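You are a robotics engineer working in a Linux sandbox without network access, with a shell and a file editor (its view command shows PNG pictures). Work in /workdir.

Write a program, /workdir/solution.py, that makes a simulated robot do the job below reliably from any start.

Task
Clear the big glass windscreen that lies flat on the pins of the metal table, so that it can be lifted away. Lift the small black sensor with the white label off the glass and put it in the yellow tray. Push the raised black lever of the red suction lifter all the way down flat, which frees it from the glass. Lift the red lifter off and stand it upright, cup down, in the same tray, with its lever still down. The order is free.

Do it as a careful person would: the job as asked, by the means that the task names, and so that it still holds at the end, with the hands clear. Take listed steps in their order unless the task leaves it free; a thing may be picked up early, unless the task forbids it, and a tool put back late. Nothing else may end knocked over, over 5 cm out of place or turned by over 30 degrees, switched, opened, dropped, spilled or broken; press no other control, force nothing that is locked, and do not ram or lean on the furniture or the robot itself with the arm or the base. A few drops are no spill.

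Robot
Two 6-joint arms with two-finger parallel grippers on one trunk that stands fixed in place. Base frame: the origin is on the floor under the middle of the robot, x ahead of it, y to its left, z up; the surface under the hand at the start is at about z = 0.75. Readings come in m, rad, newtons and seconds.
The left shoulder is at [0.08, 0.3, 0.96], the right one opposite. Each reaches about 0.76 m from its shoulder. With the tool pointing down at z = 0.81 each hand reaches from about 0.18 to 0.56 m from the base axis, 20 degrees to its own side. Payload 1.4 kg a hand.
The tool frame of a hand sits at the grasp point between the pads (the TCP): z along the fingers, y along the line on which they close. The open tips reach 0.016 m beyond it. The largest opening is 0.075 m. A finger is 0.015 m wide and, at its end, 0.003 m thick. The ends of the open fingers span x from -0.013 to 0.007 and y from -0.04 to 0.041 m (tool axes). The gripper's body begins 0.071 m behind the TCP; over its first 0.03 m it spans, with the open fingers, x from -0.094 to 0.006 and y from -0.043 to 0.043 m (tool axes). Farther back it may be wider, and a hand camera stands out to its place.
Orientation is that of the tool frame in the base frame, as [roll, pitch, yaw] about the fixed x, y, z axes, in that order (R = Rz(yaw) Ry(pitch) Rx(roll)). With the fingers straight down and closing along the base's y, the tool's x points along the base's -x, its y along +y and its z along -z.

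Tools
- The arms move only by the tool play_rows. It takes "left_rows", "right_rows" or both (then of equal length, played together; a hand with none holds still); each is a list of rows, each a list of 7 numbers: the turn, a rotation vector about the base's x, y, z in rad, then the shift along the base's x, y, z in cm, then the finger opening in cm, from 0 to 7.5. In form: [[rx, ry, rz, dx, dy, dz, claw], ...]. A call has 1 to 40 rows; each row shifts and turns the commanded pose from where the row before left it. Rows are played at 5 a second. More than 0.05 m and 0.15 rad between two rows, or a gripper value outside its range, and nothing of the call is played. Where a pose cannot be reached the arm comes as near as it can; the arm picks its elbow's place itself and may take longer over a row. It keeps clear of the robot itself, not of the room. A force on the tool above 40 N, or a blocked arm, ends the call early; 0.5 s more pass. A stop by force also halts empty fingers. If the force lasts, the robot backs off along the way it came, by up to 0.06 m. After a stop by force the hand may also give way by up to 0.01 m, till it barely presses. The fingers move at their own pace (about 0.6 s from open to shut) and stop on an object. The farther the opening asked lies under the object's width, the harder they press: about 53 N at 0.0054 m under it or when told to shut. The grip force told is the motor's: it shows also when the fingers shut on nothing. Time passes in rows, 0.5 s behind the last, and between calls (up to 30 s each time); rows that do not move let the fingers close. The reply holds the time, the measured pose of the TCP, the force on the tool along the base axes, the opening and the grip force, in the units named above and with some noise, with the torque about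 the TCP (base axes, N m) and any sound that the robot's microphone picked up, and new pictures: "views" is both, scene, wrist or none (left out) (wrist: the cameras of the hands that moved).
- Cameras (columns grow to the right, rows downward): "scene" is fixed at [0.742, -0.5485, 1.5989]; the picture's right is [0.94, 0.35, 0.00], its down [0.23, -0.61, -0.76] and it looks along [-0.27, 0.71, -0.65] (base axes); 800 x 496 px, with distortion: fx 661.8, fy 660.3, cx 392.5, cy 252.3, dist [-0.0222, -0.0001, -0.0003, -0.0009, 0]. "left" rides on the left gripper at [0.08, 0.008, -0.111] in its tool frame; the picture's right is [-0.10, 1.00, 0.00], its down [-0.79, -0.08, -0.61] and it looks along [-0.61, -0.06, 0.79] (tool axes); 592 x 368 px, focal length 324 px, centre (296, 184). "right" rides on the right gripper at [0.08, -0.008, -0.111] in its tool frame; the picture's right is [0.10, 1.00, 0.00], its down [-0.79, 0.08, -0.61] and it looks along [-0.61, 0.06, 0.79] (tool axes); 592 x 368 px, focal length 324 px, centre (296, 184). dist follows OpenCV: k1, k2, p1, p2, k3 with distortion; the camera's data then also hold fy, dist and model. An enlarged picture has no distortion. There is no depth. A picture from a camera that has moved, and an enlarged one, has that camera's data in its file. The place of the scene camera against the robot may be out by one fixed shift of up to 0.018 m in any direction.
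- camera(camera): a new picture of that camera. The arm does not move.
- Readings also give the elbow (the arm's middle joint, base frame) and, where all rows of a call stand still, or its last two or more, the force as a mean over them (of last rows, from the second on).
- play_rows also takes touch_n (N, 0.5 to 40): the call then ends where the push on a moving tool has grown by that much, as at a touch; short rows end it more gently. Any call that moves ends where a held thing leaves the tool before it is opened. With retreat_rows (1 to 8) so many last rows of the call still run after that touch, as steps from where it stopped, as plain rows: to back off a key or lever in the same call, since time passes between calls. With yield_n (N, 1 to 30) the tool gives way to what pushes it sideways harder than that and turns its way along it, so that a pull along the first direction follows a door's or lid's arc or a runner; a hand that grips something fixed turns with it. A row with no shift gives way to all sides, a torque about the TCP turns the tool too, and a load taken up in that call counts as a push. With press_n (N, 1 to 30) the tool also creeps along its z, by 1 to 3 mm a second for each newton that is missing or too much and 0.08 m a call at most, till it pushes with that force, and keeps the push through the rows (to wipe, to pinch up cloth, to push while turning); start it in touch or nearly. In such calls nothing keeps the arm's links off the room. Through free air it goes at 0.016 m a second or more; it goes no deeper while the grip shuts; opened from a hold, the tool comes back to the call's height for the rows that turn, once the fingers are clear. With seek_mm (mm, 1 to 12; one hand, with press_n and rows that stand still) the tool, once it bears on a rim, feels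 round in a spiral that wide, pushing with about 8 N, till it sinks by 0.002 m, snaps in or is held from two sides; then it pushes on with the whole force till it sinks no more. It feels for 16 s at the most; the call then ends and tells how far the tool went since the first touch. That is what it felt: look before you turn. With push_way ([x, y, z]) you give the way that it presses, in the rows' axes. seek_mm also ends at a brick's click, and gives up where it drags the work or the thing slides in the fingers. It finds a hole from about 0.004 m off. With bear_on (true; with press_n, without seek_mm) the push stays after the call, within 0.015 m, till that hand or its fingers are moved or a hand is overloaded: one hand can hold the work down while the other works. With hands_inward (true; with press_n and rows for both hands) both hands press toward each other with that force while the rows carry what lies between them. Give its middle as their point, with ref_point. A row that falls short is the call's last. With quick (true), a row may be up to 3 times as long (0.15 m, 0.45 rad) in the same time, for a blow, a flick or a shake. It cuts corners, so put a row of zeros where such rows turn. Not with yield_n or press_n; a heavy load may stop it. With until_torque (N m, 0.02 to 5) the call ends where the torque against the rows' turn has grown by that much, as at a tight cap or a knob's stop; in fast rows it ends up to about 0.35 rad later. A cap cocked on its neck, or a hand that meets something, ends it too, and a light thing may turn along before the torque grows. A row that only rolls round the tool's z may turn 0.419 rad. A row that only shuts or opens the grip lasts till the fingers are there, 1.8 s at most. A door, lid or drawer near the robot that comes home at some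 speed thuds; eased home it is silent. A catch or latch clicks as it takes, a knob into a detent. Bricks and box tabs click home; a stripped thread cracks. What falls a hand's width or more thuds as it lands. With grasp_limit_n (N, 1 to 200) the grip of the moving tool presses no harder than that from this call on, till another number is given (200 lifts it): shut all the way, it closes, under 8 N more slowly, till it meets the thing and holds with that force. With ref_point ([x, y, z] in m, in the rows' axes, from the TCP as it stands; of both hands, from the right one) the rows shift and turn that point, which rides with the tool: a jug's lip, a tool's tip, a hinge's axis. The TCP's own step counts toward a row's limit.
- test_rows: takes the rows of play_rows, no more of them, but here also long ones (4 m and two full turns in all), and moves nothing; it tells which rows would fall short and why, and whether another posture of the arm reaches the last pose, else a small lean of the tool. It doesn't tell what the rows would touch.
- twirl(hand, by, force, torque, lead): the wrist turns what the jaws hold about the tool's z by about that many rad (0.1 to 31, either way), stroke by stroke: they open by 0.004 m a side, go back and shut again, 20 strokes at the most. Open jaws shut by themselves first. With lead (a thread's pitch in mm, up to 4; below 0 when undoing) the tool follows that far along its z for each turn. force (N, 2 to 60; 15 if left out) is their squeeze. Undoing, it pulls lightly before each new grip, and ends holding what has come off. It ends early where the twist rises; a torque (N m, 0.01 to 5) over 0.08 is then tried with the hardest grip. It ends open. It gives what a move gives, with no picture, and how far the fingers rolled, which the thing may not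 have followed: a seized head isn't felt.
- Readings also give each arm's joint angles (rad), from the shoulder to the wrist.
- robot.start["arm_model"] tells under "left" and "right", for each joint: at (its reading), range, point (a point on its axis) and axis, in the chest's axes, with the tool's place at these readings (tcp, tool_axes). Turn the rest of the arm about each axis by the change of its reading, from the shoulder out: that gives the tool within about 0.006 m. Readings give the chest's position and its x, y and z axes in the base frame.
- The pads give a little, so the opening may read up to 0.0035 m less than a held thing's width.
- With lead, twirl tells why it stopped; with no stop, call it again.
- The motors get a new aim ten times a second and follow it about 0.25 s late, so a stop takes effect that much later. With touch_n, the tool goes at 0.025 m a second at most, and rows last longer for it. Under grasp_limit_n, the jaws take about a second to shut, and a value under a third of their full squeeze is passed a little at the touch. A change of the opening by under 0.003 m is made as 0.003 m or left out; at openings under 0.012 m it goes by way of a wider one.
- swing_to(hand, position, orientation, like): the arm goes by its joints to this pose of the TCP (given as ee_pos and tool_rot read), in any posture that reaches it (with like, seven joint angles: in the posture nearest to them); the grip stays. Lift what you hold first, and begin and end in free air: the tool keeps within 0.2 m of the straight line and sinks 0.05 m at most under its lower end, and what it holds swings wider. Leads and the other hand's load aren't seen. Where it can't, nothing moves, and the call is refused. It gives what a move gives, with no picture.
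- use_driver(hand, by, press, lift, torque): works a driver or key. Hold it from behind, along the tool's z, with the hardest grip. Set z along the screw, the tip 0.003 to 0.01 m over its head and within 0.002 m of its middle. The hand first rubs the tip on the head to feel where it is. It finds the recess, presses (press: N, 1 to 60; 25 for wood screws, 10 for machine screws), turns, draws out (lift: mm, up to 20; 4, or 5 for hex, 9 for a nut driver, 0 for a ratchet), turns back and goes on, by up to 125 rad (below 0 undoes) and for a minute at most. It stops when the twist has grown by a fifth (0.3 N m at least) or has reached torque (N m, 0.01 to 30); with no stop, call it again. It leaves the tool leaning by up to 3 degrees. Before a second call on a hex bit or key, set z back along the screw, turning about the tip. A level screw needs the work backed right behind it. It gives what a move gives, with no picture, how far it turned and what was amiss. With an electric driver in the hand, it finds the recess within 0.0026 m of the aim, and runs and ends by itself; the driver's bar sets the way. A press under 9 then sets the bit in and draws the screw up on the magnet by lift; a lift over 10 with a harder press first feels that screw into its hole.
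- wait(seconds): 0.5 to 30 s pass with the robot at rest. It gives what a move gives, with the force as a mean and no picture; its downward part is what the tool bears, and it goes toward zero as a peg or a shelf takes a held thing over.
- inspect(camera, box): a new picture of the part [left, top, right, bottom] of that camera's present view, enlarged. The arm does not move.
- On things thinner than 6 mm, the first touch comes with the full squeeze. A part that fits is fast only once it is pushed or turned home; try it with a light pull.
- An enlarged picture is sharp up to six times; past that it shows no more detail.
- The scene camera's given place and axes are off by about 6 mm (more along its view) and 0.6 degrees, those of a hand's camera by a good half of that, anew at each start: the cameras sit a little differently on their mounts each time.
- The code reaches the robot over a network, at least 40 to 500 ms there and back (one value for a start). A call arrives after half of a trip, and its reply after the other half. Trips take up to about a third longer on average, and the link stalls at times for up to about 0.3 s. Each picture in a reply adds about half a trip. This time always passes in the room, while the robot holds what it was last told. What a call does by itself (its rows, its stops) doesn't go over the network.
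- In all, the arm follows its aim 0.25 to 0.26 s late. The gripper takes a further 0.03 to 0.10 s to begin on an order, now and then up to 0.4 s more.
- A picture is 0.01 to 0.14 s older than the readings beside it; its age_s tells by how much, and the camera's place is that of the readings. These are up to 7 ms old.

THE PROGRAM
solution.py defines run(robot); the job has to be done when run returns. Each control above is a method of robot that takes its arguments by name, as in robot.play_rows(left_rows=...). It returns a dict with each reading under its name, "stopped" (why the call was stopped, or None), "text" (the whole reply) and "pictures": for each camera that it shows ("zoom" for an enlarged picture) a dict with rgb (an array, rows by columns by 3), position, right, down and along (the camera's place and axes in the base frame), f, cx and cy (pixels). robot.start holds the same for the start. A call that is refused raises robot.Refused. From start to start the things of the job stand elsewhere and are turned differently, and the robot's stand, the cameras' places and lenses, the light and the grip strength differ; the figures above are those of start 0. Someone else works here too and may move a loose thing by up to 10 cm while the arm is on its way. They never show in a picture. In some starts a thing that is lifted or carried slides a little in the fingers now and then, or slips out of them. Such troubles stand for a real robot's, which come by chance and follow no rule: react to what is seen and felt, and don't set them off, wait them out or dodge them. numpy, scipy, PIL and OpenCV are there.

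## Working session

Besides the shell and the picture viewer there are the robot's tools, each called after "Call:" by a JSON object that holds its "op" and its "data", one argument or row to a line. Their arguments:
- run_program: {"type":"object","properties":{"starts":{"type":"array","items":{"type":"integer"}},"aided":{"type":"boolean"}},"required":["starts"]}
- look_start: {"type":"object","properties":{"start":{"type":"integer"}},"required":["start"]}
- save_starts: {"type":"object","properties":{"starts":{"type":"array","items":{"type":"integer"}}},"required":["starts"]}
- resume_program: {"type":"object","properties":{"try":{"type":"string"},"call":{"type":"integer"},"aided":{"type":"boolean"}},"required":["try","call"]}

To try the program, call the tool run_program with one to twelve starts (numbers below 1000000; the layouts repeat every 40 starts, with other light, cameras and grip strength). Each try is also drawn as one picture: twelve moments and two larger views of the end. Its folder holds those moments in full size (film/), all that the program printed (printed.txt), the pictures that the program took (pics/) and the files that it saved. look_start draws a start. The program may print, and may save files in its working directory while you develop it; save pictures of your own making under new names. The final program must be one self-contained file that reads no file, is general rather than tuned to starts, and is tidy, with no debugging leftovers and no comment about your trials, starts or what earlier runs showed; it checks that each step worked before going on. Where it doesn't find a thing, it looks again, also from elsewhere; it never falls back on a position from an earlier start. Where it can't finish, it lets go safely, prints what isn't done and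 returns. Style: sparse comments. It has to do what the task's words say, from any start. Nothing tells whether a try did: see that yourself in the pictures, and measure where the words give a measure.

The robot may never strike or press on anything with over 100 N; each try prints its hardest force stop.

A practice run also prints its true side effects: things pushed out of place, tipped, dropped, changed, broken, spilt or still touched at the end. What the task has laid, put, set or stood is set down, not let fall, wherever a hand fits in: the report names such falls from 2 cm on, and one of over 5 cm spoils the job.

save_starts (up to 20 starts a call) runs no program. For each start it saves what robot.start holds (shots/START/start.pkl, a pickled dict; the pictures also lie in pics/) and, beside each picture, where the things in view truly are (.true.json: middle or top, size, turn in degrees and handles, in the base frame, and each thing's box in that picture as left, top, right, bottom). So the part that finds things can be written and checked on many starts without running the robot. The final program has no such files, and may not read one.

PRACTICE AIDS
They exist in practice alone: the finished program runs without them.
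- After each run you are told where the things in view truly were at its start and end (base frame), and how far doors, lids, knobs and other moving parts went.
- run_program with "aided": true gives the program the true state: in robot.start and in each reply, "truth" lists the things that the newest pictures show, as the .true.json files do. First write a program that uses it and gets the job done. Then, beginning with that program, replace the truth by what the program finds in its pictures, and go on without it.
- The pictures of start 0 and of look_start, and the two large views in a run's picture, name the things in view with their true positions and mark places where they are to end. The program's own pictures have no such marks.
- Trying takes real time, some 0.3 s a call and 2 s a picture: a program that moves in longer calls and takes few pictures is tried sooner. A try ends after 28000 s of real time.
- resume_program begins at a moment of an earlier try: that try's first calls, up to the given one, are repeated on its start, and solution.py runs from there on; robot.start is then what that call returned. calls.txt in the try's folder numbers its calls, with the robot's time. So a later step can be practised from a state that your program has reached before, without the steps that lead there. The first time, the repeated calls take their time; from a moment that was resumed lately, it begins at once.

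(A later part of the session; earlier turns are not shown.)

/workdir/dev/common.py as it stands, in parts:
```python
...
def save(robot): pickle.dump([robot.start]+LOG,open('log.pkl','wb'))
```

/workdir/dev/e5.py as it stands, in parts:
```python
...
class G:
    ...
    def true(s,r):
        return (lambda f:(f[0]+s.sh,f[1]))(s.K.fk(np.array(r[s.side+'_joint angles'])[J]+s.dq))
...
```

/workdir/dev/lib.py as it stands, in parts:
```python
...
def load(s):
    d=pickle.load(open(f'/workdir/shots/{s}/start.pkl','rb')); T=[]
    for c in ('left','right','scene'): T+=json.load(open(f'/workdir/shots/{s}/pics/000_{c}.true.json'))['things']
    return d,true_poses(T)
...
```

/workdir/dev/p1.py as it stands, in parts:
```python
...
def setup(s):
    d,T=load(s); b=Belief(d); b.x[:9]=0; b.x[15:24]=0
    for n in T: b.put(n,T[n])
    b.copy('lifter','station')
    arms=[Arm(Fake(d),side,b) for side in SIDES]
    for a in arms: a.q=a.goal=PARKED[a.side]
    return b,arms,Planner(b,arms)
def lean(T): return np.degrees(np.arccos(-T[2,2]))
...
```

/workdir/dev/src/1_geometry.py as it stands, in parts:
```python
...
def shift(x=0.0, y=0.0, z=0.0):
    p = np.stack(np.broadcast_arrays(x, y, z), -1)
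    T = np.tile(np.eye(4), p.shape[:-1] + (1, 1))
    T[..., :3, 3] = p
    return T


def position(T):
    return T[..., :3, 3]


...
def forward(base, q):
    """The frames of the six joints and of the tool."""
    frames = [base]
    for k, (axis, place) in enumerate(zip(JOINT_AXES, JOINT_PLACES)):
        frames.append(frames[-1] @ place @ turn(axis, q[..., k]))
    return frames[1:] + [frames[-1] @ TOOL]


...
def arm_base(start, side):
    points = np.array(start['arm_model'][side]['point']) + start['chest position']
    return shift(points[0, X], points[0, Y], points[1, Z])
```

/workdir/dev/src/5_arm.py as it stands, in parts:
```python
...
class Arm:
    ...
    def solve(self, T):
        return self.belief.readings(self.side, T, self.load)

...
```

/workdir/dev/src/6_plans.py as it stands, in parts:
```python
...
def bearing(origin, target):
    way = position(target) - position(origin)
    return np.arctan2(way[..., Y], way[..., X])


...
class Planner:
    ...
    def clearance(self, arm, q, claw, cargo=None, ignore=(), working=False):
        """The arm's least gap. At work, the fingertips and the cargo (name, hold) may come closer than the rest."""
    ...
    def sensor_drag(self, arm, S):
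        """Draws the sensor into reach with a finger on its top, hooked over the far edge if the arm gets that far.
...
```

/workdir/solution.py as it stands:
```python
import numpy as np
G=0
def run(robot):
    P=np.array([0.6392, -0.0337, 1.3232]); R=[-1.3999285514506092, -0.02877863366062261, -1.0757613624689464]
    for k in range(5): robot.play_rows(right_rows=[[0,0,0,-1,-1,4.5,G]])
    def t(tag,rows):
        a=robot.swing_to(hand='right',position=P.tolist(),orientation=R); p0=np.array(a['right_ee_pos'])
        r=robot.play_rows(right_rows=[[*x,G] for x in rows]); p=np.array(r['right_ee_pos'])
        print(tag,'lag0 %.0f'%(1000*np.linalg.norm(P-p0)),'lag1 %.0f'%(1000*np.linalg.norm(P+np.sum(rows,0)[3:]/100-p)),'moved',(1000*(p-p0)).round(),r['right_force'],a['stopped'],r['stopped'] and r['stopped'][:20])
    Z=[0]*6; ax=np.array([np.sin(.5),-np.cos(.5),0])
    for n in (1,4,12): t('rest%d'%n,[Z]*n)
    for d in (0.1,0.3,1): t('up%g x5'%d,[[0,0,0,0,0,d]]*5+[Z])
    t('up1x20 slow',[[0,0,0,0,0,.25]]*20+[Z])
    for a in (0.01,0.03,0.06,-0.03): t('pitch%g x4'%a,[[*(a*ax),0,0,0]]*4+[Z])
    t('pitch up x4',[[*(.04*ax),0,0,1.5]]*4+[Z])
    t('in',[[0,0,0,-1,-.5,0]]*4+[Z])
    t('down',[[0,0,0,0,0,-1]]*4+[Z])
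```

```bash
cd /workdir && for r in 019_start35 019_start0 019_start13 020_start34 017_start1 018_start1 018_start5 019_start10 019_start16 019_start27 019_start39; do echo $r; grep -E "^ *[0-9]+ +[0-9.]+ (left|right) " runs/$r/events.txt | sed 's/  */ /g' | cut -d']' -f1; done; python3 - <<'E'
import pickle
for r,n in (('019_start35',71),('019_start0',33),('019_start13',39),('020_start34',93),('017_start1',208),('018_start1',186),('018_start5',100),('019_start10',111),('019_start16',103),('019_start27',36),('019_start39',123),('019_start34',36)):
    print(r,n,list(pickle.load(open(f'runs/{r}/log.pkl','rb'))[n]['args']))
E
```

```text
019_start35
 99 260.3 left [ 0. 0. -0. -0. -0. 0.
 99 260.3 right [-0.1 1. 0.2 2.6 1.1 -0.1
019_start0
 80 265.5 left [-0.3 0.4 -0.3 5.7 -0.4 0.5
 80 265.5 right [-0.1 -0.4 -0.5 -3.6 -0.5 -0. 
019_start13
164 566.4 left [-0.2 -0. 1.1 -6. 1.3 -0.9
164 566.4 right [ 0. -0. 0. 0. -0. 0.
020_start34
275 718.8 left [ 0.3 0.5 -0.1 -2.2 1.2 0.8
275 718.8 right [ 0. -0. -0. -0. -0. 0.
017_start1
292 556.2 left [ 0. 0. 0. 0. -0. 0.
292 556.2 right [-0.8 0. 1.4 1.3 -1.6 -0.4
018_start1
219 592.0 left [ 0. 0. 0. 0. -0. 0.
219 592.0 right [-0.4 -1. 2.8 1.3 -0.7 0.7
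018_start5
156 370.1 left [-0. -0. -0. -0. 0. -0.
156 370.1 right [ 0.2 -0.7 1.2 -1.5 -0.2 -1.3
019_start10
129 353.5 left [ 0.2 0.3 -0. 1. -0.1 -1.5
129 353.5 right [ 0.3 -0.5 1.6 -0.8 0.1 0.9
019_start16
121 336.9 left [-0.8 -0.6 0.9 -1.7 -1.4 1.1
121 336.9 right [-0. -0. 0. 0. 0. -0.
019_start27
406 1004.4 left [-1.6 -0.4 1.7 -0.7 -3.3 -2.7
406 1004.4 right [-0. -0. -0. -0. 0. -0.
019_start39
141 415.8 left [-0.1 -0.6 1.1 -1.7 0.1 0.9
141 415.8 right [-0.4 0.3 0.5 2.1 -1.1 2.1
019_start35 71 ['right_rows']
019_start0 33 ['left_rows']
019_start13 39 ['left_rows']
020_start34 93 ['left_rows']
017_start1 208 ['right_rows']
018_start1 186 ['right_rows']
018_start5 100 ['right_rows']
019_start10 111 ['left_rows']
019_start16 103 ['left_rows']
019_start27 36 ['left_rows']
019_start39 123 ['left_rows']
019_start34 36 ['left_rows']
```

```bash
cd /workdir && cat > /tmp/a.py <<'E'
exec(open('dev/lib.py').read())
L=pickle.load(open('runs/019_start0/log.pkl','rb'))
base=arm_base(L[0],'left')
def pose(q):
    T=forward(base,np.array(q))[-1]; return position(T).round(4).tolist(),Rotation.from_matrix(T[:3,:3]).as_euler('xyz').round(4).tolist()
a0=L[32]['arms']['left']['aim']
lift=[pose(a0+np.array([0,-.07,-.1,-.0,0,0])*k) for k in (0.5,1,1.5)]
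tests={n:pose(q) for n,q in dict(far=[-.25,.5,.9,.05,-.09,-1.75],mid=[-.25,0,1.5,-.05,-.09,-1.75],near=[-.25,-.5,1.9,.05,-.09,-1.75],neartilt=[-.25,-.4,1.9,.45,-.09,-1.75]).items()}
open('solution.py','w').write('''import numpy as np
G=0
LIFT=%r
TESTS=%r
def run(robot):
    def go(P,R):
        try: return robot.swing_to(hand='left',position=P,orientation=R)
        except robot.Refused as e: print('REFUSED',e); return robot.wait(seconds=.5)
    for P,R in LIFT:
        r=go(P,R); print(r['time_s'],P,r['left_ee_pos'],r['left_force'],r['stopped'])
    print(r['text'][-300:])
    def t(name,tag,rows,**k):
        P,R=TESTS[name]; a=go(P,R); p0=np.array(a['left_ee_pos'])
        r=robot.play_rows(left_rows=[[*x,G] for x in rows],**k); p=np.array(r['left_ee_pos'])
        print(name,tag,'t %%.1f %%.1f'%%(a['time_s'],r['time_s']),'lag0 %%.0f'%%(1000*np.linalg.norm(P-p0)),'rot0 %%.1f'%%np.degrees(a['left_tool_rot'][0]-R[0]),'lag1 %%.0f'%%(1000*np.linalg.norm(P+np.sum(rows,0)[3:]/100-p)),'rot1 %%.1f'%%np.degrees(r['left_tool_rot'][0]-R[0]),a['stopped'],r['stopped'] and r['stopped'][:17])
    Z=[0]*6; U=[0,0,0,0,0,1]
    t('far','rest',[Z]*4); t('far','up',[U]*4+[Z]*2); t('far','up fast end',[U]*4); t('far','one',[[0,0,0,0,0,2]]); t('far','one small',[[0,0,0,0,0,.2]])
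    t('far','yield',[U]*4+[Z]*2,yield_n=30); t('far','quick',[U]*4+[Z]*2,quick=True); t('far','touch',[U]*4+[Z]*2,touch_n=40)
    for n in ('mid','near','neartilt'): t(n,'rest',[Z]*4); t(n,'up',[U]*4+[Z]*2); t(n,'pitch',[[-.007,-.03,0,0,0,0]]*4+[Z]*2)
'''%(lift,tests))
E
python3 /tmp/a.py
```

```text
(no output)
```

Call:
{"op": "resume_program", "data": {
  "try": "019_start0",
  "call": 31
}}

```text
start 0: the program ran to its end; ended at 132 s after 37 calls; force stops 0; side effects: lifter is still touched; picture: runs/026_start0/film.png
truly, at the start (base frame, m): rain sensor middle [0.784, -0.043, 0.98], turned 12.0 degrees; kit tray top [0.369, 0.077, 0.754], turned -63.0 degrees; red lifter lever middle [0.704, 0.106, 1.014], turned to 51.9 degrees (shut 0.0, open 52.0); suction lifter middle [0.72, 0.106, 1.005], turned -90.0 degrees; near stop roller middle [0.594, -0.19, 0.901], turned to 0.0 degrees (shut 0.0, open 360.0); kit tray middle [0.369, 0.077, 0.767], turned -63.0 degrees; far stop roller middle [0.594, -0.56, 0.901], turned to 0.0 degrees (shut 0.0, open 360.0)
truly, at the end (base frame, m): rain sensor middle [0.784, -0.043, 0.98], turned 12.0 degrees; kit tray top [0.369, 0.077, 0.754], turned -63.0 degrees; red lifter lever middle [0.413, 0.18, 1.032], turned to -0.0 degrees (shut 0.0, open 52.0); suction lifter middle [0.442, 0.18, 1.04], turned -90.0 degrees; kit tray middle [0.369, 0.077, 0.767], turned -63.0 degrees; near stop roller middle [0.594, -0.19, 0.901], turned to 0.0 degrees (shut 0.0, open 360.0)
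truly, parts that move: red lifter lever turns from 0 (shut) to 52 (open) degrees: 51.9 at the start, -0 to 51.9 on the way, -0 at the end; near stop roller turns from 0 (shut) to 360 (open) degrees: 0 at the start, 0 to 0 on the way, 0 at the end; far stop roller turns from 0 (shut) to 360 (open) degrees: 0 at the start, 0 to 0 on the way, 0 at the end; glass feeler slides from 0 (shut) to 25 (open) mm: 10.8 at the start, 10.8 to 10.8 on the way, 10.8 at the end
84.6 [0.7087, 0.108, 1.1162] [0.7075, 0.1068, 1.0789] [-10.3, 3.5, -6.0] None
85.4 [0.7041, 0.1091, 1.1638] [0.7094, 0.1069, 1.1005] [6.0, -1.2, -4.1] None
86.2 [0.6958, 0.1112, 1.2113] [0.705, 0.1084, 1.1496] [3.5, -1.7, -6.0] None

right_ft_torque: [0.03, 0.05, 0.03]
right_gripper_width: 0.0749
right_grasp_force: 0.1
right_joint angles: [-0.906, -0.506, 0.0, 2.145, 0.208, 1.564, 0.0]
right_elbow: [-0.007, -0.2149, 1.191]
chest position: [0.0001, 0.0, 0.96]
chest axes: [[1.0, 0.0, -0.0001], [0.0, 1.0, 0.0], [0.0001, 0.0, 1.0]]
far rest t 87.0 88.9 lag0 51 rot0 -7.4 lag1 81 rot1 -12.8 None stopped in row 4 
far up t 89.7 91.4 lag0 63 rot0 -9.0 lag1 40 rot1 -6.4 None None
far up fast end t 92.4 93.8 lag0 69 rot0 -10.0 lag1 37 rot1 -6.1 None None
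far one t 94.7 96.0 lag0 72 rot0 -10.2 lag1 78 rot1 -12.2 None stopped in row 1 
far one small t 96.8 98.0 lag0 68 rot0 -9.6 lag1 96 rot1 -14.5 None stopped in row 1 
far yield t 98.8 100.6 lag0 66 rot0 -9.0 lag1 35 rot1 -5.5 None None
far quick t 101.5 103.3 lag0 70 rot0 -9.8 lag1 36 rot1 -5.7 None None
far touch t 104.2 106.8 lag0 68 rot0 -9.6 lag1 43 rot1 -6.4 None None
mid rest t 108.1 109.9 lag0 38 rot0 -6.7 lag1 68 rot1 -12.3 None stopped in row 4 
mid up t 110.7 113.0 lag0 49 rot0 -8.1 lag1 71 rot1 -12.0 None stopped in row 6 
mid pitch t 113.8 116.1 lag0 52 rot0 -8.7 lag1 65 rot1 -5.2 None stopped in row 6 
near rest t 117.2 119.1 lag0 27 rot0 -5.4 lag1 55 rot1 -10.9 None stopped in row 4 
near up t 119.9 121.6 lag0 39 rot0 -7.2 lag1 36 rot1 -6.1 None None
near pitch t 122.5 124.8 lag0 41 rot0 -7.8 lag1 61 rot1 -5.2 None stopped in row 6 
neartilt rest t 125.7 127.1 lag0 35 rot0 -6.0 lag1 31 rot1 -5.4 None None
neartilt up t 127.8 129.6 lag0 31 rot0 -5.4 lag1 29 rot1 -4.8 None None
neartilt pitch t 130.5 132.2 lag0 29 rot0 -5.7 lag1 30 rot1 0.6 None None
```

```bash
cd /workdir && cat dev/p1.py; cat dev/lib.py; python3 - <<'E'
import json,glob,numpy as np,os
out=[]
for s in range(40):
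    f=glob.glob(f'shots/{s}/pics/*scene*.true.json')
    if not f: continue
    t={x['name']:x for x in json.load(open(f[0]))} if isinstance(json.load(open(f[0])),list) else json.load(open(f[0]))
    if 'things' in t: t={x['name']:x for x in t['things']}
    S=t.get('rain sensor'); Lf=t.get('suction lifter')
    if not S or not Lf: print(s,'?'); continue
    c=np.array(S['centre']); l=np.array(Lf['centre'])
    out.append((min(np.hypot(c[0]-.08,c[1]-.3),np.hypot(c[0]-.08,c[1]+.3)),s,np.hypot(c[0]-.08,c[1]-.3),np.hypot(c[0]-.08,c[1]+.3),np.linalg.norm((c-l)[:2]),min(np.hypot(l[0]-.08,l[1]-.3),np.hypot(l[0]-.08,l[1]+.3))))
for o in sorted(out)[::-1]: print('%d: %.3f/%.3f gap %.2f lift %.2f'%o[1:],end=' | ')
E
grep -v "lever seen\|settle" runs/019_start0/events.txt | sed 's/ l \[.*//; s/  */ /g' | cut -c1-150 | sed -n '/FETCH_SENSOR/,$p' | head -30; tail -2 runs/019_start0/events.txt
```

```text
exec(open('dev/lib.py').read())
class Fake:
    def __init__(s,d): s.start=d
def setup(s):
    d,T=load(s); b=Belief(d); b.x[:9]=0; b.x[15:24]=0
    for n in T: b.put(n,T[n])
    b.copy('lifter','station')
    arms=[Arm(Fake(d),side,b) for side in SIDES]
    for a in arms: a.q=a.goal=PARKED[a.side]
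    return b,arms,Planner(b,arms)
def lean(T): return np.degrees(np.arccos(-T[2,2]))
if __name__=='__main__':
  for s in (map(int,sys.argv[1:]) if sys.argv[1:] else STARTS):
    b,arms,P=setup(s); t0=time.time(); o=f'{s:2d}'
    S=b.pose('sensor')
    for a in arms:
        g=P.sensor_grasp(a,S); o+=f' | {a.side[0]} g {g.cost:4.1f}'+(f' l{lean(g.stages[1]):2.0f}' if g.arm else '    ')
        dr=P.sensor_drag(a,S) if g.cost>3 else Plan(); o+=f' d {dr.cost:4.1f}'+(f' {100*np.linalg.norm(position(dr.stages[1])-position(dr.stages[3])):2.0f}cm' if dr.arm else '     ')
        hold=g.hold if g.arm else placed(pointing(0,45*DEG),[0,0,0.013],PINCH)
        p=P.sensor_spots(a,hold,np.zeros(4)); o+=f' p {p.cost:4.1f}'+(f' l{lean(p.stages[1]):2.0f}' if p.arm else '    ')
    t1=time.time()
    lv=cheapest([P.lever_push(a) for a in arms]); o+=f' | lever {lv.cost:4.1f}'
    P.lever=0
    gs=[g for a in arms for g in P.bar_grasps(a)]
    ps=[P.lifter_spots(g.arm,g.hold) for g in gs]
    k=np.argmin([g.cost+p.cost for g,p in zip(gs,ps)])
    o+=f' bar n{len(gs)} {gs[k].arm.side[0]} {gs[k].cost:4.1f} l{lean(gs[k].stages[1]):2.0f} p {ps[k].cost:4.1f}'+(f' l{lean(ps[k].stages[1]):2.0f}' if ps[k].arm else '    ')
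    print(o,'%.0f+%.0fs'%(t1-t0,time.time()-t1),flush=True)
import glob,pickle,json,sys,time
for f in sorted(glob.glob('/workdir/dev/src/[1-6]*.py')): exec(compile(open(f).read(),f,'exec'))
np.set_printoptions(precision=1,suppress=True,linewidth=200)
from PIL import Image
STARTS=[s for s in range(40) if s!=7]
def load(s):
    d=pickle.load(open(f'/workdir/shots/{s}/start.pkl','rb')); T=[]
    for c in ('left','right','scene'): T+=json.load(open(f'/workdir/shots/{s}/pics/000_{c}.true.json'))['things']
    return d,true_poses(T)
def true_poses(things):
    T={}
    for x in things: T[x['name']]={**T.get(x['name'],{}),**x}
    o={}
    if 'suction lifter' in T:
        t=T['suction lifter']; R=turn(Z,(t['yaw']+90)*DEG)@turn(X,-5.8*DEG if t['centre'][2]>0.9 else 0); o['lifter']=placed(R,t['centre'],(0,0,0.0485))
    if 'kit tray' in T:
        t=T['kit tray']; o['tray']=shift(*t.get('centre',t.get('top'))[:2],0.75)@turn(Z,t['yaw']*DEG)
    if 'rain sensor' in T:
        t=T['rain sensor']; a=heading(o['lifter']) if 'lifter' in o else 0
        o['sensor']=placed(turn(Z,a)@turn(X,-t['tilt']*DEG)@turn(Z,t['yaw']*DEG-a),t['centre'],(0,0,0.011))
    return o
def perr(A,B,two=True):
    a=(heading(A)-heading(B))/DEG; m=180 if two else 360
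    return np.r_[1000*(position(A)-position(B)),(a+m/2)%m-m/2]
SENSOR_BOX=[corners([0,0,0.011],[.023,.028,.011])]
def overlay(view,b,names=('lifter','tray','sensor')):
    im=view.rgb.copy()
    for n,parts in(('lifter',LIFTER_RED),('tray',TRAY_YELLOW),('sensor',SENSOR_BOX)):
        if n in b.anchor and n in names:
            for p in parts:
                c=apply(inverse(view.pose(b.x))@b.pose(n),p)
                if c[:,2].min()>0.01: cv2.polylines(im,[(cv2.convexHull(view.pixels(c).astype(np.float32))*16).astype(np.int32)],True,(0,255,0),1,cv2.LINE_AA,4)
    return im
0: 0.783/0.749 gap 0.16 lift 0.67 | 27: 0.749/0.750 gap 0.18 lift 0.61 | 34: 0.745/0.768 gap 0.16 lift 0.61 | 10: 0.826/0.712 gap 0.23 lift 0.64 | 16: 0.718/0.706 gap 0.18 lift 0.61 | 39: 0.848/0.702 gap 0.27 lift 0.64 | 13: 0.698/0.751 gap 0.18 lift 0.55 | 14: 0.782/0.684 gap 0.26 lift 0.57 | 19: 0.822/0.679 gap 0.22 lift 0.61 | 15: 0.753/0.672 gap 0.26 lift 0.61 | 26: 0.740/0.668 gap 0.21 lift 0.57 | 37: 0.662/0.665 gap 0.15 lift 0.61 | 38: 0.748/0.657 gap 0.23 lift 0.57 | 6: 0.757/0.656 gap 0.24 lift 0.57 | 12: 0.731/0.653 gap 0.20 lift 0.62 | 28: 0.698/0.641 gap 0.22 lift 0.61 | 20: 0.747/0.638 gap 0.15 lift 0.61 | 23: 0.752/0.637 gap 0.25 lift 0.57 | 2: 0.743/0.634 gap 0.22 lift 0.55 | 18: 0.690/0.630 gap 0.22 lift 0.61 | 33: 0.674/0.625 gap 0.16 lift 0.57 | 9: 0.722/0.622 gap 0.22 lift 0.57 | 21: 0.715/0.615 gap 0.22 lift 0.67 | 5: 0.744/0.613 gap 0.21 lift 0.59 | 31: 0.749/0.611 gap 0.24 lift 0.55 | 30: 0.737/0.606 gap 0.20 lift 0.64 | 8: 0.669/0.603 gap 0.18 lift 0.62 | 29: 0.747/0.589 gap 0.18 lift 0.61 | 11: 0.715/0.576 gap 0.26 lift 0.57 | 1: 0.664/0.575 gap 0.20 lift 0.57 | 25: 0.708/0.569 gap 0.26 lift 0.62 | 22: 0.708/0.561 gap 0.22 lift 0.64 | 36: 0.702/0.552 gap 0.22 lift 0.55 | 32: 0.706/0.542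 gap 0.23 lift 0.59 | 3: 0.988/0.512 gap 0.25 lift 0.51 | 35: 0.825/0.505 gap 0.25 lift 0.66 | 17: 0.984/0.489 gap 0.23 lift 0.48 | 24: 0.915/0.452 gap 0.15 lift 0.48 | 4: 0.958/0.447 gap 0.25 lift 0.44 |  49 122.1 FETCH_SENSOR
 49 122.1 LOOK lifter
 53 146.4 travel right miss [-2 -1 -4] lean 17 q [ 0.82 0.37 1.34 1.15 0.08 -0.18] s [784 -43 980] y12 t4
 54 146.4 sight lifter hand ok 1.00/1.0 d [ -7.2 -11.5 0.3] range 0.32 err [-2 -2 1 0]
 54 146.4 sight tray hand ok 0.91/1.0 d [ 1.5 -2.6 -1.2] range 0.33 err [ 0 -2 0 0]
 54 146.4 LOOK sensor
 56 157.7 travel right miss [ 0 0 -1] lean 92 q [ 0.25 0.84 1.06 -0.33 -0.47 -1.75] s [784 -43 980] y12 t4
 57 157.7 sight sensor hand ok -1.02/1.0 -0.15/1.0 -0.21/1.0 -0.21/1.0 d [ 6.2 6.5 11.6] range 0.24 err [ 7 0 -1 -1]
 57 157.7 SETBACK in fetch_sensor the right arm cannot get at the sensor
 57 157.7 FETCH_SENSOR
 57 157.7 LOOK sensor
 59 177.3 travel right miss [-1 -2 -2] lean 70 q [ 0.24 0.62 0.57 0.78 -0.12 1.75] s [784 -43 980] y12 t4
 60 177.3 sight sensor hand ok -2.63/1.0 1.01/1.0 0.04/1.0 -0.33/1.0 d [-6.3 11.6 1. ] range 0.39 err [ 5 -1 -1 0]
 60 177.3 SETBACK in fetch_sensor the right arm cannot get at the sensor
 60 177.3 FETCH_SENSOR
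 60 177.3 LOOK sensor
 61 185.1 travel right miss [ 0 -1 0] lean 73 q [ 0.27 0.83 0.4 0.7 -0.13 1.32] s [784 -43 980] y12 t4
 62 185.1 sight sensor hand ok 1.00/1.0 d [ 2. -1.7 1.9] range 0.31 err [ 5 -1 -1 0]
 62 185.1 SETBACK in fetch_sensor the right arm cannot get at the sensor
 62 185.1 FETCH_SENSOR
 62 185.1 LOOK sensor
 64 198.8 travel right miss [ 0 0 -5] lean 83 q [ 0.31 0.57 0.95 0.23 0.02 -1.28] s [784 -43 980] y12 t4
 65 198.8 sight sensor hand ok 1.02/1.0 d [3.6 2.7 1.4] range 0.34 err [ 5 -1 -1 0]
 65 198.8 SETBACK in fetch_sensor the right arm cannot get at the sensor
 65 198.8 FETCH_SENSOR
 65 198.8 LOOK sensor
 67 213.6 travel right miss [ 1 -1 -5] lean 67 q [0.36 0.81 0.45 0.79 0.09 1.7 ] s [784 -43 980] y12 t4
 68 213.6 sight sensor hand ok 1.03/1.0 d [2.3 2.8 0.7] range 0.32 err [ 5 -1 -1 0]
 68 213.6 SETBACK in fetch_sensor the right arm cannot get at the sensor
 68 213.6 FETCH_SENSOR
 80 265.5 left [-0.3  0.4 -0.3  5.7 -0.4  0.5] [22.7  5.7 -2. ] [-0.1 -0.  -0.4] [-0.2 -2.2 -6.4]
 80 265.5 right [-0.1 -0.4 -0.5 -3.6 -0.5 -0. ] [-18.3  -5.7  -1.9] [ 0.9 -0.2  0.3] [0.8 3.1 6.2]
```

```bash
cd /workdir && cat > dev/p2.py <<'E'
exec(open('dev/p1.py').read().split("if __name__")[0])
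def report(b,P,a):
    S=b.pose('sensor'); d=P.sensor_drag(a,S)
    if not d.arm: return 'none'
    T=d.stages[1]; q=a.solve(d.stages); az=bearing(a.base,S); v=(position(T@shift(*TIP))-position(S))
    return 'cost %.1f out %.0f lean %.0f q %s len %.0f gaps %s'%(d.cost,1000*(v[0]*np.cos(az)+v[1]*np.sin(az)),lean(T),np.array2string(q[1],precision=2),1000*np.linalg.norm(position(d.stages[1])-position(d.stages[3])),(1000*P.clearance(a,q,0,ignore=['sensor'],working=True)).round())
for s,side in ((0,'right'),(34,'left'),(27,'left'),(13,'left'),(10,'right'),(16,'right'),(39,'right')):
  for e in (-4.5,0,4):
    b,arms,P=setup(s); a=arms[SIDES.index(side)]; x=b.x[b.part[side]]; x[3]=e*DEG; x[6]=0.0045*e
    o=report(b,P,a); b.put('lifter',b.pose('tray')); P.lever=0
    print(s,e,o,'| no lifter',report(b,P,a),flush=True)
E
OMP_NUM_THREADS=1 python3 dev/p2.py | sed 's/  */ /g'; python3 -c "
import pickle; d=pickle.load(open('/workdir/shots/0/start.pkl','rb')); print(d['arm_model']['right']['range'])"
```

```text
0 -4.5 none | no lifter none
0 0 cost 6.7 out -13 lean 71 q [ 0.34 1.11 0.45 0.34 -0.21 -1.65] len 99 gaps [36. 11. 15. 13.] | no lifter cost 6.9 out -14 lean 73 q [0.31 1.11 0.48 0.26 0.09 1.42] len 99 gaps [33. 8. 18. 10.]
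0 4 cost 5.4 out -6 lean 68 q [ 0.37 1.06 0.51 0.29 -0.15 -1.62] len 99 gaps [40. 15. 15. 20.] | no lifter cost 5.4 out -4 lean 69 q [ 0.37 1.07 0.52 0.26 -0.15 -1.6 ] len 99 gaps [38. 13. 15. 22.]
34 -4.5 none | no lifter none
34 0 none | no lifter cost 5.4 out -10 lean 73 q [-0.36 1.1 0.51 0.25 0.21 1.54] len 129 gaps [39. 14. 23. 37.]
34 4 none | no lifter cost 4.4 out -8 lean 68 q [-0.37 1.03 0.57 0.26 0.22 1.61] len 129 gaps [46. 21. 21. 35.]
27 -4.5 none | no lifter none
27 0 none | no lifter cost 5.8 out -10 lean 73 q [-0.4 1.12 0.45 0.28 0.21 1.54] len 129 gaps [39. 14. 23. 36.]
27 4 none | no lifter cost 4.7 out -8 lean 68 q [-0.41 1.06 0.51 0.3 0.22 1.61] len 129 gaps [46. 21. 22. 35.]
13 -4.5 cost 5.1 out 3 lean 72 q [-0.35 1.03 0.58 0.36 -0.35 -1.38] len 159 gaps [10. 11. 11. 33.] | no lifter cost 4.0 out -5 lean 67 q [-0.35 1. 0.61 0.43 0.12 1.54] len 160 gaps [48. 23. 23. 35.]
13 0 cost 4.5 out 3 lean 68 q [-0.36 0.95 0.66 0.35 -0.31 -1.32] len 160 gaps [16. 16. 19. 29.] | no lifter cost 3.2 out 36 lean 71 q [-0.29 1.1 0.51 0.27 -0.08 -1.65] len 129 gaps [36. 11. 17. 28.]
13 4 cost 4.1 out 5 lean 67 q [-0.39 0.89 0.74 0.29 -0.39 -1.34] len 160 gaps [15. 16. 14. 33.] | no lifter cost 2.3 out 36 lean 68 q [-0.33 1. 0.63 0.24 -0.22 -1.66] len 129 gaps [41. 16. 16. 27.]
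10 -4.5 cost 5.7 out -7 lean 68 q [ 0.22 1.06 0.5 0.45 -0.17 -1.63] len 129 gaps [41. 16. 16. 20.] | no lifter cost 5.7 out -6 lean 70 q [ 0.23 1.05 0.57 0.36 -0.13 -1.63] len 129 gaps [37. 12. 16. 22.]
10 0 cost 4.7 out -4 lean 65 q [ 0.24 0.98 0.59 0.42 -0.12 -1.63] len 130 gaps [48. 23. 22. 23.] | no lifter cost 4.7 out -5 lean 66 q [ 0.25 0.97 0.62 0.38 -0.07 -1.59] len 130 gaps [46. 21. 20. 28.]
10 4 cost 4.0 out 37 lean 71 q [ 0.26 1.09 0.5 0.22 -0.1 -1.52] len 129 gaps [35. 10. 16. 19.] | no lifter cost 3.9 out 37 lean 71 q [ 0.26 1.08 0.54 0.19 -0.08 -1.65] len 129 gaps [35. 10. 16. 20.]
16 -4.5 cost 5.9 out -7 lean 68 q [ 0.44 1.02 0.58 0.41 -0.04 -1.6 ] len 99 gaps [41. 16. 16. 23.] | no lifter cost 6.0 out -6 lean 71 q [0.41 1.03 0.55 0.41 0.28 1.23] len 100 gaps [38. 14. 20. 14.]
16 0 cost 5.0 out 1 lean 69 q [0.43 0.97 0.63 0.34 0.33 1.27] len 100 gaps [40. 15. 19. 16.] | no lifter cost 5.0 out 2 lean 68 q [ 0.51 1.02 0.6 0.32 0.18 -1.5 ] len 100 gaps [41. 16. 17. 16.]
16 4 cost 3.9 out 40 lean 69 q [ 0.45 1.08 0.49 0.28 -0.13 -1.64] len 100 gaps [38. 13. 14. 25.] | no lifter cost 3.7 out 37 lean 68 q [ 0.43 1.06 0.51 0.3 -0.2 -1.65] len 100 gaps [39. 14. 14. 24.]
39 -4.5 cost 5.3 out -6 lean 73 q [ 0.16 0.99 0.65 0.3 -0.16 -1.29] len 159 gaps [36. 11. 12. 11.] | no lifter cost 5.3 out -3 lean 71 q [ 0.12 1.04 0.52 0.43 -0.34 -1.29] len 159 gaps [40. 15. 15. 14.]
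39 0 cost 4.5 out -3 lean 68 q [ 0.11 0.95 0.63 0.39 -0.39 -1.29] len 160 gaps [45. 20. 16. 16.] | no lifter cost 4.5 out -3 lean 71 q [ 0.12 0.91 0.76 0.24 -0.33 -1.29] len 159 gaps [40. 15. 15. 14.]
39 4 cost 3.2 out 35 lean 67 q [ 0.17 1.04 0.51 0.34 -0.23 -1.6 ] len 100 gaps [43. 18. 17. 27.] | no lifter cost 3.2 out 35 lean 68 q [ 0.18 1.03 0.54 0.3 -0.18 -1.58] len 99 gaps [41. 16. 16. 27.]
[[-2.58309, 3.01942], [-1.53589, 2.05949], [0.0, 0.0], [0.03491, 3.05433], [-1.53589, 1.53589], [0.03491, 3.10669], [-2.05949, 2.05949]]
```

```bash
cd /workdir && grep -v "lever seen\|settle" runs/019_start13/events.txt | sed 's/ l \[.*//; s/  */ /g; s/; the commanded.*//' | cut -c1-140 | head -90
```

```text
 0 0.0 sight lifter scene ok NEW 1.00/1.0 d [nan nan nan] range 1.05 err [ 6 -1 0 0]
 0 0.0 sight tray scene MISS 0.45/0.4 d [nan nan nan] range nan 
 0 0.0 sight sensor scene ok NEW 0.92/1.0 0.00/1.0 0.00/1.0 0.93/1.0 d [nan nan nan] range 0.98 err [10 5 0 0]
 4 17.9 FIND tray
 5 17.9 sight tray scene ok NEW 1.00/1.0 d [nan nan nan] range 1.20 err [ 3 20 0 0]
 5 17.9 FETCH_SENSOR
 5 17.9 LOOK lifter
 7 37.5 travel left miss [-1 -1 -1] lean 53 q [-0.17 0.33 0.88 1.07 -0.46 0.46] s [737 63 979] y-111 t4
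 8 37.5 sight lifter hand ok 1.00/1.0 d [-23.3 -19.3 -15.3] range 0.32 err [0 1 1 0]
 8 37.5 sight sensor hand MISS -2.67/1.0 d [0. 0. 0.] range 0.46 err [1 1 0 0]
 8 37.5 LOOK tray
 9 44.7 travel left miss [-3 0 -2] lean 6 q [-0.22 0.35 1.72 1.26 0.03 0.08] s [737 63 979] y-111 t4
 10 44.7 sight tray hand ok 0.97/1.0 d [-5.6 10.8 9.1] range 0.28 err [2 2 0 0]
 10 44.7 LOOK sensor
 12 57.2 travel left miss [-3 -1 5] lean 78 q [-0.45 0.9 0.42 0.53 -0.38 -1.7 ] s [737 63 979] y-111 t4
 13 57.2 sight sensor hand ok 1.00/1.0 d [6.5 3.9 6. ] range 0.29 err [ 9 -1 -1 0]
 13 57.2 APPROACH cost 7.9 lean 72
 14 62.9 grip 0 0.0 s [737 63 979] y-111 t4
 14 62.9 SETBACK in approach the left arm finds no clear way
 14 62.9 SETBACK in fetch_sensor the left arm finds no clear way
 14 62.9 FETCH_SENSOR
 14 62.9 LOOK sensor
 15 74.8 travel left miss [ 0 0 -5] lean 79 q [-0.39 0.9 0.46 0.47 -0.31 -1.66] s [737 63 979] y-111 t4
 16 74.8 sight sensor hand ok 1.02/1.0 d [0.6 1.7 1.6] range 0.27 err [ 9 1 -1 0]
 16 74.8 APPROACH cost 7.6 lean 72
 17 83.5 travel left miss [-1 -2 -8] lean 71 q [-0.37 1.08 0.43 0.49 -0.41 -1.32] s [737 63 979] y-111 t4
 18 83.5 sight sensor hand MISS -1.11/1.0 0.03/1.0 -0.00/1.0 -0.00/1.0 d [0. 0. 0.] range 0.16 err [ 9 1 -1 0]
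 19 83.5 sight sensor scene ok 0.60/1.0 0.59/1.0 0.02/1.0 0.10/1.0 d [0.2 1. 0.4] range 0.99 err [ 8 1 -1 0]
 20 90.4 slide [ 0 -2 -4] [ 731 60 1015] s [737 63 979] y-111 t4
 24 96.7 DRAG_SENSOR
 25 99.5 slide [ 1 -2 21] [ 732 60 1016] s [737 63 979] y-111 t4
 26 101.3 slide [-1 -1 15] [ 731 61 1010] s [737 63 979] y-111 t4
 27 104.3 slide [-2 -7 13] [ 715 56 1008] s [737 63 979] y-111 t4
 28 106.1 slide [-1 -6 18] [ 717 58 1013] s [737 63 979] y-111 t4
 29 108.1 slide [-1 -3 -3] [ 716 60 1022] s [737 63 979] y-111 t4
 29 108.1 LOOK sensor
 30 111.0 travel left miss [ 1 -5 -7] lean 75 q [-0.4 0.93 0.43 0.57 -0.42 -1.56] s [737 63 979] y-111 t4
 31 111.0 sight sensor hand ok -2.30/1.0 1.02/1.0 -0.04/1.0 -0.03/1.0 d [ -6.1 -10. 10.1] range 0.24 err [9 0 0 0]
 31 111.0 FETCH_SENSOR
 31 111.0 LOOK sensor
 32 123.9 travel left miss [-1 -1 4] lean 83 q [-0.4 1.02 0.39 0.37 -0.42 -1.75] s [737 63 979] y-111 t4
 33 123.9 sight sensor hand ok 1.04/1.0 d [0.7 0.3 0.8] range 0.24 err [9 0 0 0]
 33 123.9 APPROACH cost 7.6 lean 71
 34 131.4 travel left miss [-2 -1 2] lean 71 q [-0.36 1.01 0.53 0.45 -0.35 -1.28] s [737 63 979] y-111 t4
 35 131.4 sight sensor hand MISS -3.01/1.0 -0.04/1.0 -0.04/1.0 -0.04/1.0 d [0. 0. 0.] range 0.17 err [9 0 0 0]
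 36 131.4 sight sensor scene ok 0.89/1.0 d [0.1 0.8 2.2] range 0.99 err [9 1 0 0]
 37 136.0 slide [-1 0 -1] [ 724 63 1020] s [737 63 979] y-111 t4
 37 136.0 DRAG_SENSOR
 38 138.6 slide [ 1 0 11] [ 726 63 1007] s [737 63 979] y-111 t4
 39 140.9 STOP stopped in row 5 (left hand): the arm was blocked (hand on something outside)
 40 141.9 SETBACK in drag_sensor the left arm was stopped: stopped in row 5 (left hand): the arm was blocked (hand on something outside)
 40 141.9 SETBACK in fetch_sensor the left arm was stopped: stopped in row 5 (left hand): the arm was blocked (hand on something outside)
 40 141.9 FETCH_SENSOR
 40 141.9 LOOK sensor
 41 153.7 travel left miss [ 0 2 -14] lean 80 q [-0.32 0.95 0.6 0.28 -0.23 -1.45] s [737 63 979] y-111 t4
 42 153.7 sight sensor hand ok 1.04/1.0 d [-1.8 -0.5 -1.1] range 0.19 err [9 1 0 0]
 42 153.7 APPROACH cost 7.7 lean 73
 43 162.9 travel left miss [ -1 0 -10] lean 72 q [-0.36 1.01 0.59 0.37 -0.34 -1.31] s [737 63 979] y-111 t4
 44 162.9 sight sensor hand MISS -2.78/1.0 -0.03/1.0 -0.33/1.0 -0.32/1.0 d [0. 0. 0.] range 0.16 err [9 1 0 0]
 45 162.9 sight sensor scene ok 0.66/1.0 0.68/1.0 0.00/1.0 0.09/1.0 d [0.3 0.4 1.1] range 0.99 err [9 1 0 0]
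 46 169.2 slide [-2 -2 -8] [ 725 61 1012] s [737 63 979] y-111 t4
 48 172.4 DRAG_SENSOR
 49 175.0 slide [-1 -1 9] [ 726 62 1005] s [737 63 979] y-111 t4
 50 176.8 slide [-1 -1 7] [ 725 62 1002] s [737 63 979] y-111 t4
 51 179.4 slide [ 2 -2 7] [ 714 63 1003] s [735 63 979] y-111 t4
 52 181.2 slide [4 0 9] [ 715 64 1004] s [735 63 979] y-111 t4
 53 183.2 slide [ 0 1 -4] [ 712 65 1022] s [735 63 979] y-111 t4
 53 183.2 LOOK sensor
 54 185.8 travel left miss [ 0 1 -7] lean 75 q [-0.3 0.88 0.61 0.42 -0.14 -1.42] s [735 63 979] y-111 t4
 55 185.8 sight sensor hand ok -1.79/1.0 1.06/1.0 0.02/1.0 -0.02/1.0 d [-3.7 -4.8 7.5] range 0.21 err [6 0 0 0]
 55 185.8 FETCH_SENSOR
 55 185.8 LOOK sensor
 56 200.0 travel left miss [-2 0 4] lean 87 q [-0.41 1.05 0.44 0.2 -0.45 -1.55] s [735 63 979] y-111 t4
 57 200.0 sight sensor hand ok 1.03/1.0 d [ 0.2 -0.7 0.6] range 0.21 err [7 0 0 0]
 57 200.0 APPROACH cost 7.5 lean 72
 57 200.0 SETBACK in approach the left arm finds no clear way
 57 200.0 SETBACK in fetch_sensor the left arm finds no clear way
 57 200.0 FETCH_SENSOR
 57 200.0 LOOK sensor
 58 217.9 travel left miss [ 2 1 -7] lean 83 q [-0.36 0.93 0.58 0.25 -0.22 -1.72] s [735 63 979] y-111 t4
 59 217.9 sight sensor hand ok 1.03/1.0 d [1.6 1.5 1.3] range 0.24 err [7 1 0 0]
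 59 217.9 APPROACH cost 7.5 lean 72
 60 227.4 travel left miss [-2 -1 -9] lean 71 q [-0.37 1.08 0.43 0.49 -0.41 -1.34] s [736 63 979] y-111 t4
 61 227.4 sight sensor hand MISS -0.76/1.0 0.01/1.0 0.01/1.0 0.01/1.0 d [0. 0. 0.] range 0.16 err [6 1 0 0]
 62 227.4 sight sensor scene ok 0.74/1.0 0.73/1.0 -0.07/1.0 0.07/1.0 d [1. 0.3 1.3] range 0.99 err [7 1 0 0]
 63 233.6 slide [-1 -2 -4] [ 733 61 1017] s [736 63 979] y-111 t4
 65 236.8 DRAG_SENSOR
 66 239.6 slide [ 1 2 22] [ 735 65 1018] s [736 63 979] y-111 t4
 67 241.4 slide [0 1 9] [ 734 64 1005] s [736 63 979] y-111 t4
 68 245.0 slide [ 3 -1 8] [ 716 63 1004] s [733 64 979] y-111 t4
```

```bash
cd /workdir && grep -h STOP runs/020_start34/events.txt | cut -c1-140 | head -3; cat > /tmp/a.py <<'E'
exec(open('dev/lib.py').read())
L=pickle.load(open('runs/019_start13/log.pkl','rb'))
a=Image.fromarray(L[62]['reply']['pictures']['scene']['rgb']); b=Image.fromarray(L[61]['reply']['pictures']['left']['rgb'])
M=Image.new('RGB',(1500,600)); M.paste(a.crop((400,0,800,260)).resize((900,585),Image.LANCZOS),(0,0)); M.paste(b,(905,0)); M.save('/tmp/p.png')
E
python3 /tmp/a.py
```

```text
 70 205.6    STOP stopped in row 6 (left hand): the arm was blocked (hand on something outside); the commanded pose is now the measured one
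 93 279.7    STOP stopped in row 6 (left hand): the arm was blocked (hand on something outside); the commanded pose is now the measured one
114 334.9    STOP stopped in row 6 (left hand): the arm was blocked (hand on something outside); the commanded pose is now the measured one
```

View /tmp/p.png

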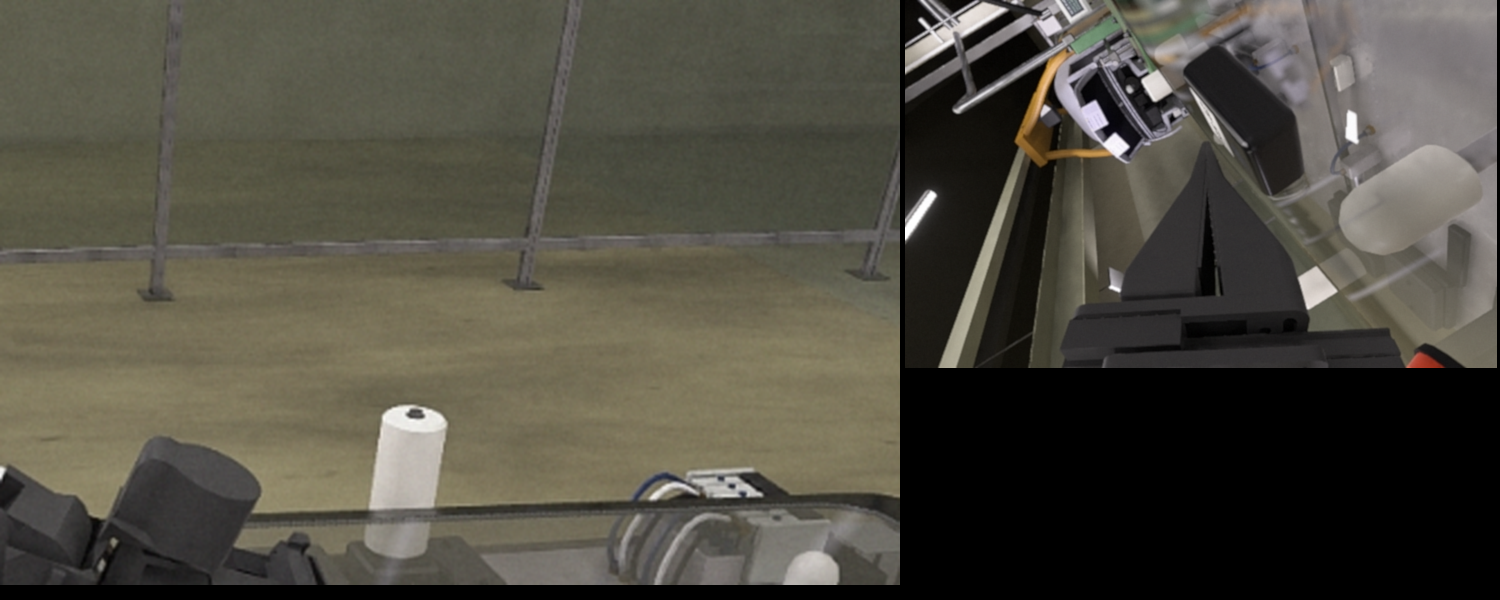

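```bash
cd /workdir && cat > /tmp/a.py <<'E'
exec(open('dev/p1.py').read().split("if __name__")[0])
L=pickle.load(open('runs/019_start13/log.pkl','rb'))
pic=L[62]['reply']['pictures']['scene']
a=Image.fromarray(pic['rgb']); a.crop((380,150,740,400)).resize((1260,875),Image.LANCZOS).save('/tmp/p.png')
E
python3 /tmp/a.py
```

```text
(no output)
```

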